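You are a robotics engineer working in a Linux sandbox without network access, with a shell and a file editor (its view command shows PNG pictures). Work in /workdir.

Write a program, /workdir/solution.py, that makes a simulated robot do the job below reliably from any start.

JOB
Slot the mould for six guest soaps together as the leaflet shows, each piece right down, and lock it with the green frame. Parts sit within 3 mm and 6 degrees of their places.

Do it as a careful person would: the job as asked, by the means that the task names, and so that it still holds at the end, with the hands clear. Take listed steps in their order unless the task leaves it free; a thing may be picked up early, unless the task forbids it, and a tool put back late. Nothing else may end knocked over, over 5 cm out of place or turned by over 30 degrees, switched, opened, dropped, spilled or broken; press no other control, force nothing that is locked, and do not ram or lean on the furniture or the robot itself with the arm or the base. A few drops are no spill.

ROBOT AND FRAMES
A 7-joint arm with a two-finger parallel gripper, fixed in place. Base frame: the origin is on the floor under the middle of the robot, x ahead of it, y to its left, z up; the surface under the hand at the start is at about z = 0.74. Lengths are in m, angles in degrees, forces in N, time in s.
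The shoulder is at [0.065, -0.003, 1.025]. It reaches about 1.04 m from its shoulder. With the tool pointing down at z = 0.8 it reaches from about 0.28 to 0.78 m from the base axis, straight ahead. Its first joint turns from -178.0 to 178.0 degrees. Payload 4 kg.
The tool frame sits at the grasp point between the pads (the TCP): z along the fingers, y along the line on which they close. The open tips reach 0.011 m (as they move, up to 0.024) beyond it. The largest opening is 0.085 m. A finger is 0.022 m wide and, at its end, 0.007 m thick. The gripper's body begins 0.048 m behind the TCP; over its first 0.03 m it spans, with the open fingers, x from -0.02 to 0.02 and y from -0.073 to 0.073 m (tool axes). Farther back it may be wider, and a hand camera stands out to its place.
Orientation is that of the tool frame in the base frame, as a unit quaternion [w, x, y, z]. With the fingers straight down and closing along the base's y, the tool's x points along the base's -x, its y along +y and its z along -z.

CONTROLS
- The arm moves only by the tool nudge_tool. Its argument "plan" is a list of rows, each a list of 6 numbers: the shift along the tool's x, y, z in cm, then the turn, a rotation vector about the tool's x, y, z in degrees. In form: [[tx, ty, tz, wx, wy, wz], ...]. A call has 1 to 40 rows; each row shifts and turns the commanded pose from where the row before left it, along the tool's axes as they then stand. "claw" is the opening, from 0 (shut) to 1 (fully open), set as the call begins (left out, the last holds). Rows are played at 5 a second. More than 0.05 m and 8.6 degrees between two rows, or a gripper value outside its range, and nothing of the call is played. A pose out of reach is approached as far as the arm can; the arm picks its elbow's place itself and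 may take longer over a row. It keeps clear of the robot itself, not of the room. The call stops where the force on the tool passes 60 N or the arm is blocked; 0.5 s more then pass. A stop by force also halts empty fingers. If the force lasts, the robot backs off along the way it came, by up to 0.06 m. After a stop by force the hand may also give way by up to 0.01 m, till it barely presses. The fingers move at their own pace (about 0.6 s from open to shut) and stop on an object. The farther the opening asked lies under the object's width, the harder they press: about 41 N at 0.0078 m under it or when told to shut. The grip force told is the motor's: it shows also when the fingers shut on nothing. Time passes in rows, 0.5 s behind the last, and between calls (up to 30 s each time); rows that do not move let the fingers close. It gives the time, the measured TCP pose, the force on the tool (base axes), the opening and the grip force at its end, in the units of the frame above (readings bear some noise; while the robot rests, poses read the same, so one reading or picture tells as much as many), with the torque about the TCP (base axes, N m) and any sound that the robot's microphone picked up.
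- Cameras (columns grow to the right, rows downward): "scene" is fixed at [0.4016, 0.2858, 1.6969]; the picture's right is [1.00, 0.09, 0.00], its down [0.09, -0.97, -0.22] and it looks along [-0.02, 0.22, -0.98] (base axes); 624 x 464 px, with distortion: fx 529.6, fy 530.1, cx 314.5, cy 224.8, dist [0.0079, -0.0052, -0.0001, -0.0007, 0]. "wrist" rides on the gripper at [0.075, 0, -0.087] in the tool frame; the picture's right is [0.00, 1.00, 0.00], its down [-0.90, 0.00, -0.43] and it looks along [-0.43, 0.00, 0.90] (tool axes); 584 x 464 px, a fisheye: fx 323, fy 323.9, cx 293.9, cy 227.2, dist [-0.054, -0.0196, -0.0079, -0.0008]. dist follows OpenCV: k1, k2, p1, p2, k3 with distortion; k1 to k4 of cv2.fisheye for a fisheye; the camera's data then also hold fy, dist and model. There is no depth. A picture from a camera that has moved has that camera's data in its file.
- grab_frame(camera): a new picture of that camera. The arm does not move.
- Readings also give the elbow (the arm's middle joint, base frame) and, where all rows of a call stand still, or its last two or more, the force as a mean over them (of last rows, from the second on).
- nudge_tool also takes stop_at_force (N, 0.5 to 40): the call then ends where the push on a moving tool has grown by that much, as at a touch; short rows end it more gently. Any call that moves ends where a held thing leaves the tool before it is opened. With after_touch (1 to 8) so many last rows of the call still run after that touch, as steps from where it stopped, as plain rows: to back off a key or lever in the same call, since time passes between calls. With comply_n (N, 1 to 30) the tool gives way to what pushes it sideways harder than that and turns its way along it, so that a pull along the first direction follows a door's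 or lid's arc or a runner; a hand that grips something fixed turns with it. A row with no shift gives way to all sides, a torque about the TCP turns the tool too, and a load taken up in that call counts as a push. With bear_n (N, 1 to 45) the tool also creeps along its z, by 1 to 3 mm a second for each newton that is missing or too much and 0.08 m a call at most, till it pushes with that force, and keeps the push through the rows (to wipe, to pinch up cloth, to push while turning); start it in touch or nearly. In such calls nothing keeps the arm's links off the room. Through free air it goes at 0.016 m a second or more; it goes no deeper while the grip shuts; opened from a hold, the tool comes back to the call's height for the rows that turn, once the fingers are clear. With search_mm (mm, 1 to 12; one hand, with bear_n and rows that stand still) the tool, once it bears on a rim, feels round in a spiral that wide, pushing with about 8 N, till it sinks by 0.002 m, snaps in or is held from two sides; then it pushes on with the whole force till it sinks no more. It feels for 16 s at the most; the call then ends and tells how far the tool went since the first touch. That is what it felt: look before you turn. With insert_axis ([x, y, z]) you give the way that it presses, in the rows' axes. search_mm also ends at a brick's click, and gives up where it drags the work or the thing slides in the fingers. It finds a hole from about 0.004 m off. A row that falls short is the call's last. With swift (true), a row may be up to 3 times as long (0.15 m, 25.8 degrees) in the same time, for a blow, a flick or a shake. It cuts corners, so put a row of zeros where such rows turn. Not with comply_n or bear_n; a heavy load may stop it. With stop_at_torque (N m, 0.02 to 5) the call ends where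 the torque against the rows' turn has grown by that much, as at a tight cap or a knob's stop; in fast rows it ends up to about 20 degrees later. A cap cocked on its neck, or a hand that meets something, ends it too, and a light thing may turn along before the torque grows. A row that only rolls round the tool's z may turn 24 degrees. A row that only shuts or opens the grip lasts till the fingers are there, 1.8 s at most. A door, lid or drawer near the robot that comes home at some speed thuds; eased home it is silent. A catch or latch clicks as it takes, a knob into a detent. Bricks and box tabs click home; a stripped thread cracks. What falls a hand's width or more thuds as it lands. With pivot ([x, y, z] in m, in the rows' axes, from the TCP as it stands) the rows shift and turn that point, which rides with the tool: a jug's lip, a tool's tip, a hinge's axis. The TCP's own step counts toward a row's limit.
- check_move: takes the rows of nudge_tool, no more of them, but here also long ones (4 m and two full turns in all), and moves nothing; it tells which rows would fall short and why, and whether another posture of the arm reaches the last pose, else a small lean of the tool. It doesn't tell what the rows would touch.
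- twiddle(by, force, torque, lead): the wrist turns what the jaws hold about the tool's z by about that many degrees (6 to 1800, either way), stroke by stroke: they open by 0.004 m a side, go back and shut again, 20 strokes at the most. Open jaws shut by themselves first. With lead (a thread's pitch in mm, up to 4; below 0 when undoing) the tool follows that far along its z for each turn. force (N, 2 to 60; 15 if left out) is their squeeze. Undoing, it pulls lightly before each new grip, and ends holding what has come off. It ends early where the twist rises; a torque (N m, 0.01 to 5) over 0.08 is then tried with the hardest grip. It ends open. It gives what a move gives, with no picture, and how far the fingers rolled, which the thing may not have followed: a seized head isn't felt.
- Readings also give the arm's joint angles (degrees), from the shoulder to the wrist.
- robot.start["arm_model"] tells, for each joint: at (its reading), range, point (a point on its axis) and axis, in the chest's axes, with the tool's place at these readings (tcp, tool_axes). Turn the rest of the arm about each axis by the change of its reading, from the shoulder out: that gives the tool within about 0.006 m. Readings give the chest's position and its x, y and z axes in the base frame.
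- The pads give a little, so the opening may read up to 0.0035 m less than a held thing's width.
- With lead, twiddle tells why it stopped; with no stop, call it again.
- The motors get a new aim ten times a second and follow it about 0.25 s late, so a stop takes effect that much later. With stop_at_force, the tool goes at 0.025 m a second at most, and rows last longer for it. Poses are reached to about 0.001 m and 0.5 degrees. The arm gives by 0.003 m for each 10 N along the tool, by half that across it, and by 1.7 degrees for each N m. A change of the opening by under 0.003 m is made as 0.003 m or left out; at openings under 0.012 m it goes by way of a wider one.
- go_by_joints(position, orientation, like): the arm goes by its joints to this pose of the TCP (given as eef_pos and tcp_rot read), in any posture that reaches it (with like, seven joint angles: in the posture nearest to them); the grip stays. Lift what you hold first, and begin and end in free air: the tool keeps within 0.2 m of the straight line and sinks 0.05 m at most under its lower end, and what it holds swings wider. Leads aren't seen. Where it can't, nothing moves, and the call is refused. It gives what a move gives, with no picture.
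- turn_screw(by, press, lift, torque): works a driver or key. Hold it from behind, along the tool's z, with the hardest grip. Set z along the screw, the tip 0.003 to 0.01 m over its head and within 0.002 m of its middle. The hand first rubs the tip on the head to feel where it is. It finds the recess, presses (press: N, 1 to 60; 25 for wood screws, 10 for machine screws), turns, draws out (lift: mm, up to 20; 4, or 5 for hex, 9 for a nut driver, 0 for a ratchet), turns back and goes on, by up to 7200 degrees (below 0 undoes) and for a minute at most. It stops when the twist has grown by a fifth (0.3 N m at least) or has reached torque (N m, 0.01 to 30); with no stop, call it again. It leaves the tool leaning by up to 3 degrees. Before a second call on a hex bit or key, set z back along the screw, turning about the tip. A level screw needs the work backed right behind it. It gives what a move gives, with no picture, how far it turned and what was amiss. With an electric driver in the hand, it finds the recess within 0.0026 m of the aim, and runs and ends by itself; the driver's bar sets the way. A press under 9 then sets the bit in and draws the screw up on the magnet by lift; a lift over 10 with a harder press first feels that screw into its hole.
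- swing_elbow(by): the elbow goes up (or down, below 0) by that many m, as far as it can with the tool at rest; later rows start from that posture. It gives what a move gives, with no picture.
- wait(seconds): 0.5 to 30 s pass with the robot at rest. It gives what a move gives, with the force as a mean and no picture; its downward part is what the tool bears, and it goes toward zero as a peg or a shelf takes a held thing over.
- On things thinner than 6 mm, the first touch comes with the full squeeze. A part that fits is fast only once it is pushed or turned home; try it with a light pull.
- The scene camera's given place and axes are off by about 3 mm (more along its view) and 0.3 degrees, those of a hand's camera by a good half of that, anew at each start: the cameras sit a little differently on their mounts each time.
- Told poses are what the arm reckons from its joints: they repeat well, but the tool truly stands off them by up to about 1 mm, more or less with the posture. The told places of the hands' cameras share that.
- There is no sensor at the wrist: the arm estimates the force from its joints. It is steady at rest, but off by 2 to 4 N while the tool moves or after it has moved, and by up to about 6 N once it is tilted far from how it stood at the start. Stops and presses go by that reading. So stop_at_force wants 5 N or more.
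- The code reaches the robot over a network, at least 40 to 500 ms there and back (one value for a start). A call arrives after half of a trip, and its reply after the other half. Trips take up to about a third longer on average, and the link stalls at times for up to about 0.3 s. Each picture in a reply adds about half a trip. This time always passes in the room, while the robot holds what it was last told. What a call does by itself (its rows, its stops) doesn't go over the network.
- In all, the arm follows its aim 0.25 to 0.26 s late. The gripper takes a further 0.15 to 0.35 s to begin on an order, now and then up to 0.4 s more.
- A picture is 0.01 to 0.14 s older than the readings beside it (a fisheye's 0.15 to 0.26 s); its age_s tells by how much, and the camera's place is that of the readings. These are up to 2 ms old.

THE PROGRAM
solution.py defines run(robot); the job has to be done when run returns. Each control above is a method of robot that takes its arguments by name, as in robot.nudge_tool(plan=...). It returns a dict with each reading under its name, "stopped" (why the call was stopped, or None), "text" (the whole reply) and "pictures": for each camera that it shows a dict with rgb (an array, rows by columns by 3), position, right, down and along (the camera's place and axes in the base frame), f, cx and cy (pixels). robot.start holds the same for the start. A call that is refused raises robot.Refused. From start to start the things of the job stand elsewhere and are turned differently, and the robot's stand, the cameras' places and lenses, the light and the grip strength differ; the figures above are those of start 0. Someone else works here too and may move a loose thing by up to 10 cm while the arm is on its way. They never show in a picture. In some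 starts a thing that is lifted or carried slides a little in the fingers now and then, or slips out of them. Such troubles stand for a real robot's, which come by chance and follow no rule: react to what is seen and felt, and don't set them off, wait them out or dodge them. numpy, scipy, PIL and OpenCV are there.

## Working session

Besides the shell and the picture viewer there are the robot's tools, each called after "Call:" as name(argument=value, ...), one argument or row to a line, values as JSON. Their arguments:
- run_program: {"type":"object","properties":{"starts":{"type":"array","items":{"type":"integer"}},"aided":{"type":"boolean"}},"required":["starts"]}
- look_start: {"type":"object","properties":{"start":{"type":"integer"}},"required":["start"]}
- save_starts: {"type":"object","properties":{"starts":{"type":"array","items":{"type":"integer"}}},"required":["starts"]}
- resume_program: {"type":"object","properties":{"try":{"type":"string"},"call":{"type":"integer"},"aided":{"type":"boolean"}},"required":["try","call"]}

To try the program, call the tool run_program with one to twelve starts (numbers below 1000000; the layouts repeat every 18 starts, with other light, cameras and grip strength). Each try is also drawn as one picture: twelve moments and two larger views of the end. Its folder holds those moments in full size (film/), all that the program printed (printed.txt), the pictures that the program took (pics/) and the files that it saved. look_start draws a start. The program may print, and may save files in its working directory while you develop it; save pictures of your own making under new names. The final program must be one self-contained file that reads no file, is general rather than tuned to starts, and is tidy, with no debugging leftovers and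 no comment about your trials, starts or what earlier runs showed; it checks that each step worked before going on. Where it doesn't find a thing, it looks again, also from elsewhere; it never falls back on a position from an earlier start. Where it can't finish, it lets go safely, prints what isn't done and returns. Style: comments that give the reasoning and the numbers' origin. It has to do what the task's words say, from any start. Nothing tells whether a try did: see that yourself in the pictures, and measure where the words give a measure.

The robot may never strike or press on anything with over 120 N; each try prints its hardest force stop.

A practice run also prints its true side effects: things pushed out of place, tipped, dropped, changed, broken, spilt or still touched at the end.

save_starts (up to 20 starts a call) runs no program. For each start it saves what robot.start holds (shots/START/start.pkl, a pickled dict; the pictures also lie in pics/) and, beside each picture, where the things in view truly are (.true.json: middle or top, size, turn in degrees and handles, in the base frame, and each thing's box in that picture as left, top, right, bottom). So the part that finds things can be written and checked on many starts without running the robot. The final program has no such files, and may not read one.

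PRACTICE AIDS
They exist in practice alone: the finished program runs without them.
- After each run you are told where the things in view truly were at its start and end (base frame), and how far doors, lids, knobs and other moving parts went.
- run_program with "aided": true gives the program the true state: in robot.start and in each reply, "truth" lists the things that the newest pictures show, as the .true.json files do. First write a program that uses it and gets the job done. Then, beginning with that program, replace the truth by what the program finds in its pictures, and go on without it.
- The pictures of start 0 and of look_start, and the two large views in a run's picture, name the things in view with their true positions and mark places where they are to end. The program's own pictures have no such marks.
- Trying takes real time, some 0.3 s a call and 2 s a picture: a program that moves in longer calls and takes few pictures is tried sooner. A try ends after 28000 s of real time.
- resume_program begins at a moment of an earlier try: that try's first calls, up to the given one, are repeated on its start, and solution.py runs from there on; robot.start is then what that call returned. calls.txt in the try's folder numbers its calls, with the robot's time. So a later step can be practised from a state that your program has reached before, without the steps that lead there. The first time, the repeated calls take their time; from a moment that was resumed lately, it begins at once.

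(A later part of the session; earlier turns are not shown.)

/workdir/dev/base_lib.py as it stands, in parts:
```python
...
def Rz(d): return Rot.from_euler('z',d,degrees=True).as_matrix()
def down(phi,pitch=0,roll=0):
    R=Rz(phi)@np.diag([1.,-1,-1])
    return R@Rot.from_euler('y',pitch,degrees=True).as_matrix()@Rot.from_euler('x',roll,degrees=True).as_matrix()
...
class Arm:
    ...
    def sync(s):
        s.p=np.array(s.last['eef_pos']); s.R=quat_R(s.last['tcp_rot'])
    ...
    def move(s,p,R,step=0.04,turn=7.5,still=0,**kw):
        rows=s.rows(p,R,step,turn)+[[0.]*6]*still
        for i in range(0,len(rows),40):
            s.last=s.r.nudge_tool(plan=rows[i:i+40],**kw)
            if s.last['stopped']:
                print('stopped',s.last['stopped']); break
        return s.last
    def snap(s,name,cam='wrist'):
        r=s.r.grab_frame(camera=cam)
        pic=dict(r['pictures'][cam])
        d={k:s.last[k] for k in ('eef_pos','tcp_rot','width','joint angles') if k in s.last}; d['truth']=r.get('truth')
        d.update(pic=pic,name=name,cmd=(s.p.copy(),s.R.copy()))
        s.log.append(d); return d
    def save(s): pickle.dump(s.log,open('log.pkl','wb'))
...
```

View /workdir/pics/a.png

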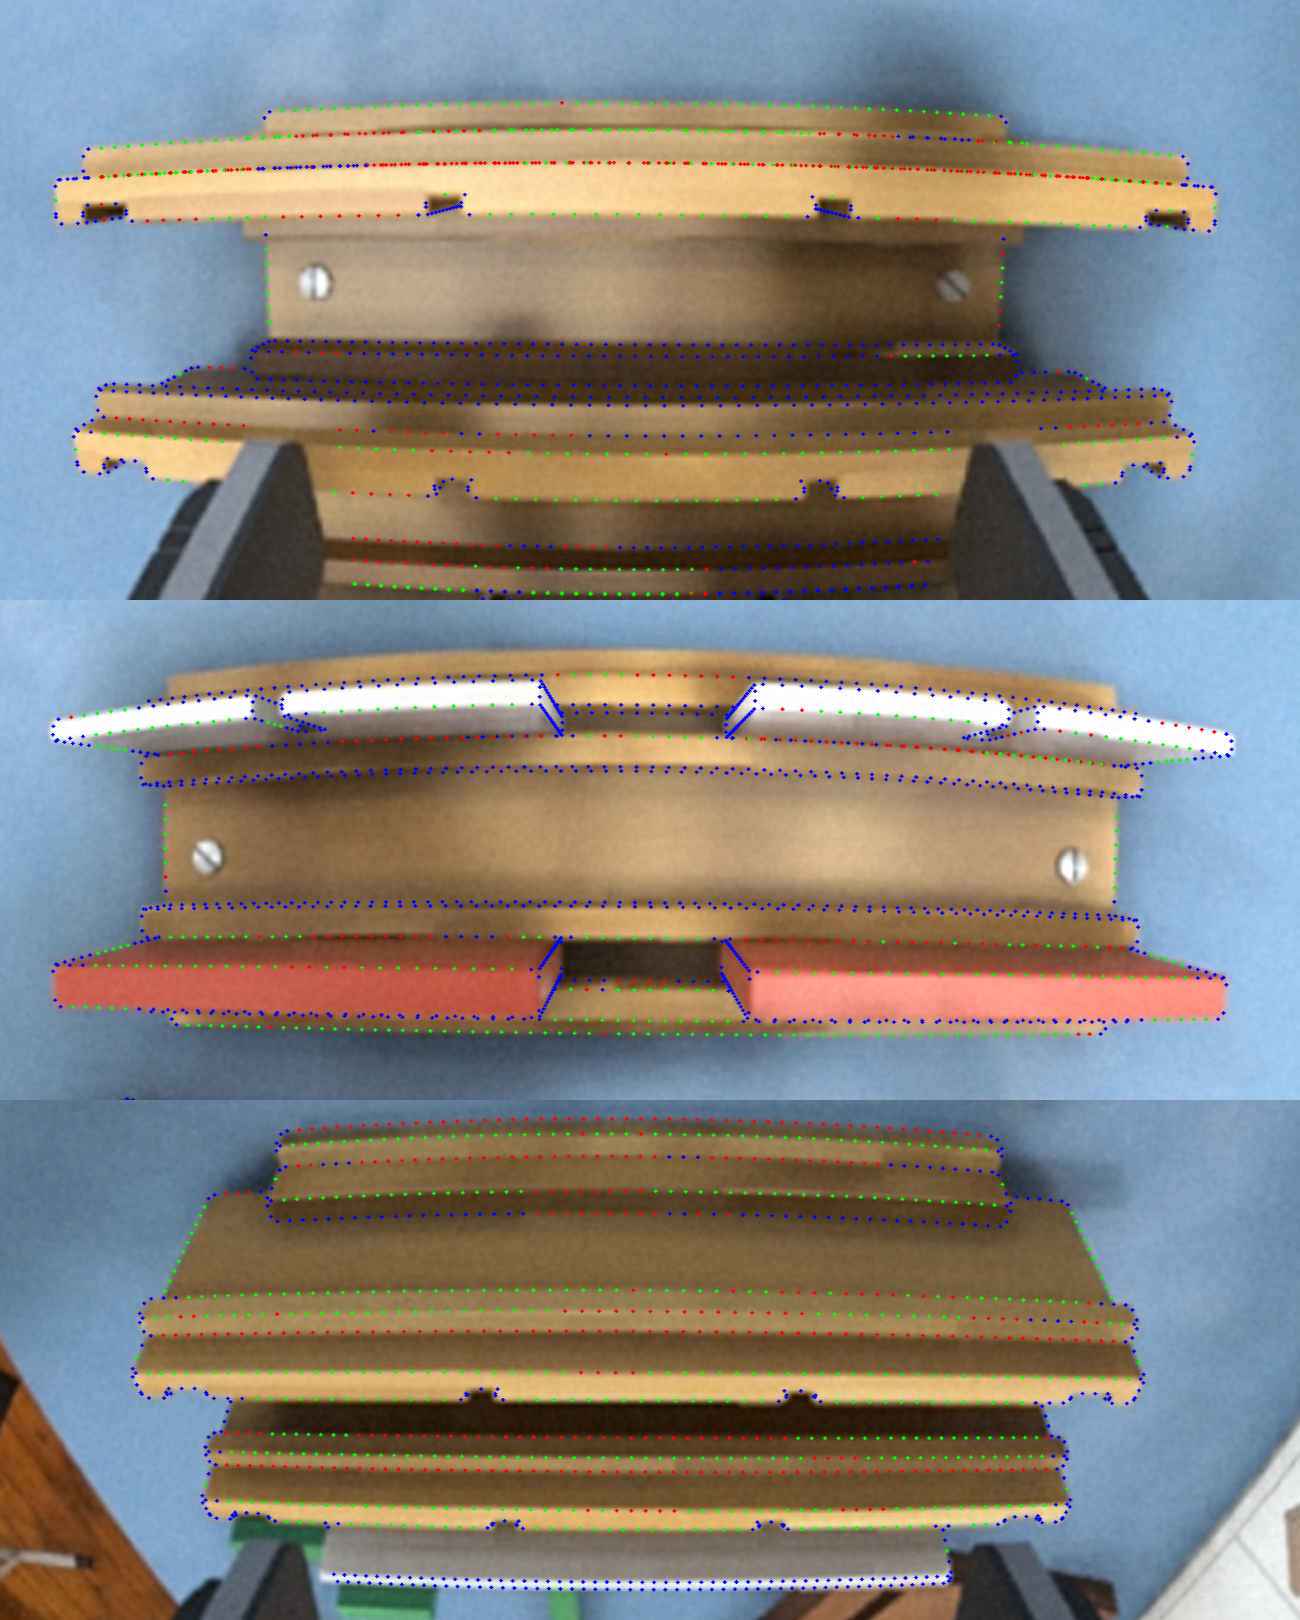

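```bash
cd /workdir; python3 -c "
import pickle,numpy as np
np.set_printoptions(suppress=True,precision=4,linewidth=150)
for i in (0,3,7,11,12,17):
    d=pickle.load(open(f'shots/{i}/start.pkl','rb'));P=d['pictures']['wrist'];m=d['arm_model']
    R=np.array(d['chest axes']).T@np.array(m['tool_axes']).T
    print(R.T@(P['position']-d['eef_pos']),R.T@P['along'],R.T@P['right'],P['cx'],P['cy'],P['fy'])
"
cat dev/base_lib.py > solution.py; cat >> solution.py <<'EOF'
def run(robot):
    np.set_printoptions(suppress=True,precision=2,linewidth=150)
    A=Arm(robot)
    T=robot.start['truth']
    g=lambda n:[t for t in T if t['name']==n]
    base=np.array(g('mould base')[0]['centre']); side=[np.array(t['centre']) for t in g('mould side')]
    end=[np.array(t['centre']) for t in g('mould end')]; sd=[np.array(t['centre']) for t in g('short divider')]
    ld=np.array(g('long divider')[0]['centre']); fr=np.array(g('clamping frame')[0]['centre'])
    def go(p,R,**kw):
        A.sync(); return A.move(p,R,**kw)
    def campose():
        P=robot.grab_frame(camera='wrist')['pictures']['wrist']
        c,s=0.903,0.4296
        M=np.array([[0,-c,-s],[1,0,0],[0,-s,c]])
        return Rot.from_matrix(np.c_[P['right'],P['down'],P['along']]@M.T)
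    s=side[1]; R=down(45)
    go([s[0],s[1],0.9],R,claw=0.4); go([s[0],s[1],0.85],R); go([s[0],s[1],0.85],R)
    A.snap('pre')
    go([s[0],s[1],0.801],R); print(A.last['eef_pos'],A.last['width'])
    r=robot.nudge_tool(plan=[[0]*6],claw=0); A.last=r; print(r['text'])
    A.snap('closed')
    go([s[0],s[1],0.87],R); A.snap('lifted')
    y=Rz(-66)@[0,-0.0465,0]; R=down(114); p=np.r_[(base+y)[:2],0.87]
    go(p,R); p[2]=0.822; go(p,R); go(p,R); print(A.last['text'])
    A.snap('hover'); A.snap('hover_s','scene')
    R0=campose(); p0=np.array(A.last['eef_pos'])
    for row in [[0,0,0,0,0,.1]]*5+[[0,0,0,0,0,-.1]]*6+[[.02,0,0,0,0,0]]*3+[[-.02,0,0,0,0,0]]*4+[[0,.02,0,0,0,0]]*3+[[0,-.02,0,0,0,0]]*4+[[0,0,.2,0,0,0]]*3+[[0,0,-.2,0,0,0]]*3:
        r=robot.nudge_tool(plan=[row]); A.last=r
        print(row,R.T@(np.array(r['eef_pos'])-p0)*1000,np.degrees((R0.inv()*campose()).as_rotvec()),r['wrist_force'])
    print(robot.check_move(plan=[[0,-10,0,0,0,0],[0,-3,0,0,0,0],[0,-1,0,0,0,0],[0,-1,0,0,0,0],[0,-1,0,0,0,0],[0,-1,0,0,0,0]]))
    print(robot.check_move(plan=[[0,10,0,0,0,0],[0,3,0,0,0,0],[0,1,0,0,0,0],[0,1,0,0,0,0],[0,1,0,0,0,0],[0,1,0,0,0,0]]))
    A.save()
EOF
```

```text
[ 0.0759  0.0006 -0.0872] [-0.4297 -0.0004  0.903 ] [-0.0003  1.      0.0003] 293.9 227.2 323.9
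[ 0.0751  0.0011 -0.0873] [-0.4312  0.0011  0.9022] [ 0.0005  1.     -0.001 ] 293.9 227.2 323.9
[ 0.0739  0.0002 -0.0872] [-0.4287 -0.0003  0.9035] [0.0002 1.     0.0004] 293.9 227.2 323.9
[ 0.0747  0.0011 -0.0872] [-0.4301  0.0007  0.9028] [ 0.0006  1.     -0.0005] 293.9 227.2 323.9
[ 0.0753  0.0007 -0.0873] [-0.4317  0.0007  0.902 ] [-0.0005  1.     -0.0011] 293.9 227.2 323.9
[ 0.0754 -0.0007 -0.0871] [-0.431   0.0007  0.9022] [-0.0007  1.     -0.0011] 293.9 227.2 323.9
```

Call:
run_program(
  starts=[9],
  aided=true,
)

```text
start 9: the program ran to its end; ended at 57 s after 79 calls; force stops 0; side effects: soap side1 is still touched; picture: runs/005_start9/film.png
truly, at the start (base frame, m): mould base middle [0.519, 0.385, 0.748], turned -66.0 degrees; mould side middle [0.253, 0.51, 0.773], turned -135.0 degrees; mould side middle [0.285, 0.479, 0.773], turned -135.0 degrees; mould end middle [0.52, 0.157, 0.769], turned -45.0 degrees; mould end middle [0.607, 0.243, 0.769], turned -45.0 degrees; short divider middle [0.553, 0.124, 0.769], turned -45.0 degrees; short divider middle [0.639, 0.211, 0.769], turned -45.0 degrees; long divider middle [0.317, 0.446, 0.77], turned 45.0 degrees; clamping frame middle [0.377, 0.272, 0.757], turned -45.0 degrees; new wick middle [0.049, 0.601, 0.756], turned -45.0 degrees; scrap tray middle [0.198, 0.665, 0.751], turned -45.0 degrees
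truly, at the end (base frame, m): mould base middle [0.519, 0.385, 0.748], turned -66.0 degrees; mould side middle [0.253, 0.51, 0.773], turned -135.0 degrees; mould side middle [0.475, 0.365, 0.794], turned -66.0 degrees; mould end middle [0.52, 0.157, 0.769], turned -45.0 degrees; mould end middle [0.607, 0.243, 0.769], turned -45.0 degrees; short divider middle [0.553, 0.124, 0.769], turned -45.0 degrees; short divider middle [0.639, 0.211, 0.769], turned -45.0 degrees; long divider middle [0.317, 0.446, 0.77], turned 45.0 degrees; clamping frame middle [0.377, 0.272, 0.757], turned -45.0 degrees; leaflet middle [0.593, 0.638, 0.873], turned -45.0 degrees; scrap tray middle [0.198, 0.665, 0.751], turned -45.0 degrees
, 0.124, 0.769], 'size': [0.004, 0.09, 0.047], 'yaw': -45.0, 'tilt': 0, 'foot_top_z': [0.746, 0.793]}, {'name': 'short divider', 'centre': [0.639, 0.211, 0.769], 'size': [0.004, 0.09, 0.047], 'yaw': -45.0, 'tilt': 0, 'foot_top_z': [0.746, 0.793]}, {'name': 'long divider', 'centre': [0.317, 0.446, 0.77], 'size': [0.169, 0.004, 0.047], 'yaw': 45.0, 'tilt': 0, 'foot_top_z': [0.746, 0.793]}, {'name': 'clamping frame', 'centre': [0.377, 0.272, 0.757], 'size': [0.222, 0.122, 0.034], 'yaw': -45.0, 'tilt': 0, 'foot_top_z': [0.74, 0.774]}, {'name': 'leaflet', 'centre': [0.593, 0.638, 0.873], 'size': [0.42, 0.193, 0.265], 'yaw': -45.0, 'tilt': 0, 'foot_top_z': [0.74, 1.005]}, {'name': 'scrap tray', 'centre': [0.198, 0.665, 0.751], 'size': [0.09, 0.07, 0.022], 'yaw': -45.0, 'tilt': 0, 'foot_top_z': [0.74, 0.762]}], 'pictures': {}}
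{'stopped': None, 'text': 'every row is in reach', 'every row is in reach': '', 'truth': [{'name': 'mould base', 'centre': [0.519, 0.385, 0.748], 'size': [0.22, 0.136, 0.016], 'yaw': -66.0, 'tilt': 0, 'foot_top_z': [0.74, 0.756]}, {'name': 'mould side', 'centre': [0.253, 0.51, 0.773], 'size': [0.2, 0.013, 0.055], 'yaw': -135.0, 'tilt': 0, 'foot_top_z': [0.746, 0.801]}, {'name': 'mould side', 'centre': [0.475, 0.365, 0.794], 'size': [0.2, 0.013, 0.055], 'yaw': -66.0, 'tilt': 1, 'foot_top_z': [0.766, 0.822]}, {'name': 'mould end', 'centre': [0.52, 0.157, 0.769], 'size': [0.008, 0.09, 0.047], 'yaw': -45.0, 'tilt': 0, 'foot_top_z': [0.746, 0.793]}, {'name': 'mould end', 'centre': [0.607, 0.243, 0.769], 'size': [0.008, 0.09, 0.047], 'yaw': -45.0, 'tilt': 0, 'foot_top_z': [0.746, 0.793]}, {'name': 'short divider', 'centre': [0.553, 0.124, 0.769], 'size': [0.004, 0.09, 0.047], 'yaw': -45.0, 'tilt': 0, 'foot_top_z': [0.746, 0.793]}, {'name': 'short divider', 'centre': [0.639, 0.211, 0.769], 'size': [0.004, 0.09, 0.047], 'yaw': -45.0, 'tilt': 0, 'foot_top_z': [0.746, 0.793]}, {'name': 'long divider', 'centre': [0.317, 0.446, 0.77], 'size': [0.169, 0.004, 0.047], 'yaw': 45.0, 'tilt': 0, 'foot_top_z': [0.746, 0.793]}, {'name': 'clamping frame', 'centre': [0.377, 0.272, 0.757], 'size': [0.222, 0.122, 0.034], 'yaw': -45.0, 'tilt': 0, 'foot_top_z': [0.74, 0.774]}, {'name': 'leaflet', 'centre': [0.593, 0.638, 0.873], 'size': [0.42, 0.193, 0.265], 'yaw': -45.0, 'tilt': 0, 'foot_top_z': [0.74, 1.005]}, {'name': 'scrap tray', 'centre': [0.198, 0.665, 0.751], 'size': [0.09, 0.07, 0.022], 'yaw': -45.0, 'tilt': 0, 'foot_top_z': [0.74, 0.762]}], 'pictures': {}}
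```

```bash
cd /workdir; cut -c1-200 runs/005_start9/printed.txt | grep -v -e chest -e elbow; python3 -c "
import cv2,numpy as np,pickle
L=pickle.load(open('runs/005_start9/log.pkl','rb'))
ims=[]
for d in L[:4]:
    im=d['pic']['rgb'][:,:,::-1].copy(); im=cv2.resize(im,None,fx=1.3,fy=1.3,interpolation=cv2.INTER_CUBIC); cv2.putText(im,d['name'],(5,25),0,0.9,(0,255,255),2); ims.append(im)
cv2.imwrite(f'pics/a.png',np.vstack([np.hstack(ims[r*2:r*2+2]) for r in range(2)]))
for d in L[:4]:
    from scipy.spatial.transform import Rotation as Rot
    q=d['tcp_rot'];R=Rot.from_quat(q[1:]+q[:1]).as_matrix();P=d['pic']
    print(np.round(R.T@(P['position']-d['eef_pos']),4),np.round(R.T@P['along'],4),np.round(R.T@P['right'],4),P['age_s'])
"
```

```text
[0.2853, 0.4791, 0.8006] 0.034
clock: 9.3
eef_pos: [0.2851, 0.4788, 0.8009]
tcp_rot: [-0.001, 0.924, 0.382, -0.002]
wrist_force: [0.5, -1.1, -0.3]
mean force: [0.25, -0.89, 0.17]
wrist_torque: [0.11, -0.08, 0.1]
width: 0.0128
grip_force: 21.8
joint angles: [81.0, 47.1, 28.3, 88.2, -26.7, 51.6, 1.3]
joints allow a turn about the tool's z of: [200.0, -240.0]
clock: 16.1
eef_pos: [0.4762, 0.3665, 0.8217]
tcp_rot: [0.0, 0.544, 0.839, -0.001]
wrist_force: [0.1, -0.2, 0.0]
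wrist_torque: [-0.03, 0.01, 0.08]
width: 0.0128
grip_force: 21.4
joint angles: [47.4, 46.0, 11.0, 80.9, -9.7, 54.2, 80.1]
joints allow a turn about the tool's z of: [290.0, -140.0]
[0, 0, 0, 0, 0, 0.1] [0.  0.  0.1] [0. 0. 0.] [0.1, -0.1, 0.0]
[0, 0, 0, 0, 0, 0.1] [0.  0.  0.1] [0. 0. 0.] [0.1, -0.2, 0.0]
[0, 0, 0, 0, 0, 0.1] [-1.33 -0.7   0.2 ] [-0.02  0.03  0.48] [-0.3, 0.4, -0.4]
[0, 0, 0, 0, 0, 0.1] [-1.29 -0.79  0.2 ] [-0.01  0.02  0.49] [-0.2, 0.4, -0.4]
[0, 0, 0, 0, 0, 0.1] [-1.33 -0.7   0.2 ] [-0.01  0.02  0.48] [-0.3, 0.4, -0.4]
[0, 0, 0, 0, 0, -0.1] [-1.29 -0.79  0.2 ] [-0.01  0.02  0.49] [-0.3, 0.4, -0.4]
[0, 0, 0, 0, 0, -0.1] [-1.33 -0.7   0.2 ] [-0.01  0.02  0.49] [-0.4, 0.4, -0.4]
[0, 0, 0, 0, 0, -0.1] [-1.33 -0.7   0.2 ] [-0.01  0.02  0.49] [-0.4, 0.4, -0.4]
[0, 0, 0, 0, 0, -0.1] [-1.33 -0.7   0.4 ] [-0.01  0.01 -0.03] [-0.4, 0.2, -0.7]
[0, 0, 0, 0, 0, -0.1] [-1.33 -0.7   0.4 ] [-0.01  0.01 -0.03] [-0.4, 0.2, -0.6]
[0, 0, 0, 0, 0, -0.1] [-1.33 -0.7   0.4 ] [-0.01  0.01 -0.04] [-0.4, 0.2, -0.7]
[0.02, 0, 0, 0, 0, 0] [-1.33 -0.7   0.4 ] [-0.01  0.01 -0.04] [-0.4, 0.2, -0.7]
[0.02, 0, 0, 0, 0, 0] [ 0.21 -0.23 -0.2 ] [ 0.01  0.03 -0.  ] [-1.2, -0.1, -0.5]
[0.02, 0, 0, 0, 0, 0] [ 0.12 -0.27  0.1 ] [ 0.    0.03 -0.  ] [-1.2, -0.1, -0.5]
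[-0.02, 0, 0, 0, 0, 0] [ 0.08 -0.18  0.1 ] [-0.01  0.03 -0.  ] [-1.2, -0.1, -0.4]
[-0.02, 0, 0, 0, 0, 0] [ 0.08 -0.18  0.1 ] [-0.01  0.03 -0.  ] [-1.2, 0.0, -0.4]
[-0.02, 0, 0, 0, 0, 0] [ 0.08 -0.18  0.1 ] [-0.01  0.03 -0.  ] [-1.3, -0.1, -0.5]
[-0.02, 0, 0, 0, 0, 0] [-1.1  -0.49  0.2 ] [-0.02  0.02 -0.01] [-1.1, -0.8, -0.1]
[0, 0.02, 0, 0, 0, 0] [-1.06 -0.58  0.3 ] [-0.01  0.01 -0.01] [-1.2, -0.8, -0.1]
[0, 0.02, 0, 0, 0, 0] [-0.97  0.22  0.5 ] [-0.   -0.01 -0.02] [-1.2, -0.3, 0.1]
[0, 0.02, 0, 0, 0, 0] [-0.88  0.26  0.3 ] [-0.01 -0.   -0.02] [-1.2, -0.3, 0.2]
[0, -0.02, 0, 0, 0, 0] [-0.92  0.35  0.4 ] [-0.01 -0.01 -0.03] [-1.2, -0.3, 0.1]
[0, -0.02, 0, 0, 0, 0] [-0.92  0.35  0.4 ] [-0.01 -0.01 -0.03] [-1.3, -0.2, 0.1]
[0, -0.02, 0, 0, 0, 0] [-1.02  0.31  0.4 ] [-0.01 -0.   -0.03] [-1.3, -0.3, 0.2]
[0, -0.02, 0, 0, 0, 0] [-1.19 -0.53  0.6 ] [-0.04  0.02 -0.02] [-1.5, -0.4, 0.3]
[0, 0, 0.2, 0, 0, 0] [-0.97 -0.76  2.1 ] [-0.02  0.02 -0.02] [-1.3, -0.8, 0.8]
[0, 0, 0.2, 0, 0, 0] [-1.05 -0.36  3.9 ] [-0.    0.01 -0.01] [-0.8, -0.5, 1.0]
[0, 0, 0.2, 0, 0, 0] [-1.14 -0.4   6.7 ] [ 0.01  0.01 -0.01] [-0.4, -0.7, 1.6]
[0, 0, -0.2, 0, 0, 0] [-1.17 -0.08  4.1 ] [-0.03  0.03 -0.02] [-1.0, -1.7, 1.6]
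[0, 0, -0.2, 0, 0, 0] [-1.35 -0.16  2.3 ] [-0.02  0.02 -0.02] [-0.3, -1.3, 1.9]
[0, 0, -0.2, 0, 0, 0] [-1.38 -0.83  0.4 ] [-0.02  0.02 -0.03] [-0.1, -2.1, 1.6]
{'stopped': None, 'text': 'every row is in reach', 'every row is in reach': '', 'truth': [{'name': 'mould base', 'centre': [0.519, 0.385, 0.748], 'size': [0.22, 0.136, 0.016], 'yaw': -66.0, 'tilt': 0,
{'stopped': None, 'text': 'every row is in reach', 'every row is in reach': '', 'truth': [{'name': 'mould base', 'centre': [0.519, 0.385, 0.748], 'size': [0.22, 0.136, 0.016], 'yaw': -66.0, 'tilt': 0,
[ 0.0759  0.0008 -0.087 ] [-4.310e-01  9.000e-04  9.024e-01] [ 4.e-04  1.e+00 -9.e-04] 0.247
[ 0.0757  0.0009 -0.0871] [-4.302e-01  9.000e-04  9.028e-01] [-0.001   1.     -0.0015] 0.262
[ 0.0763  0.0005 -0.0872] [-4.304e-01  8.000e-04  9.026e-01] [-8.0e-04  1.0e+00 -1.2e-03] 0.243
[ 0.075   0.0008 -0.0871] [-0.4319  0.0013  0.9019] [ 1.0000e-04  1.0001e+00 -1.3000e-03] 0.257
```

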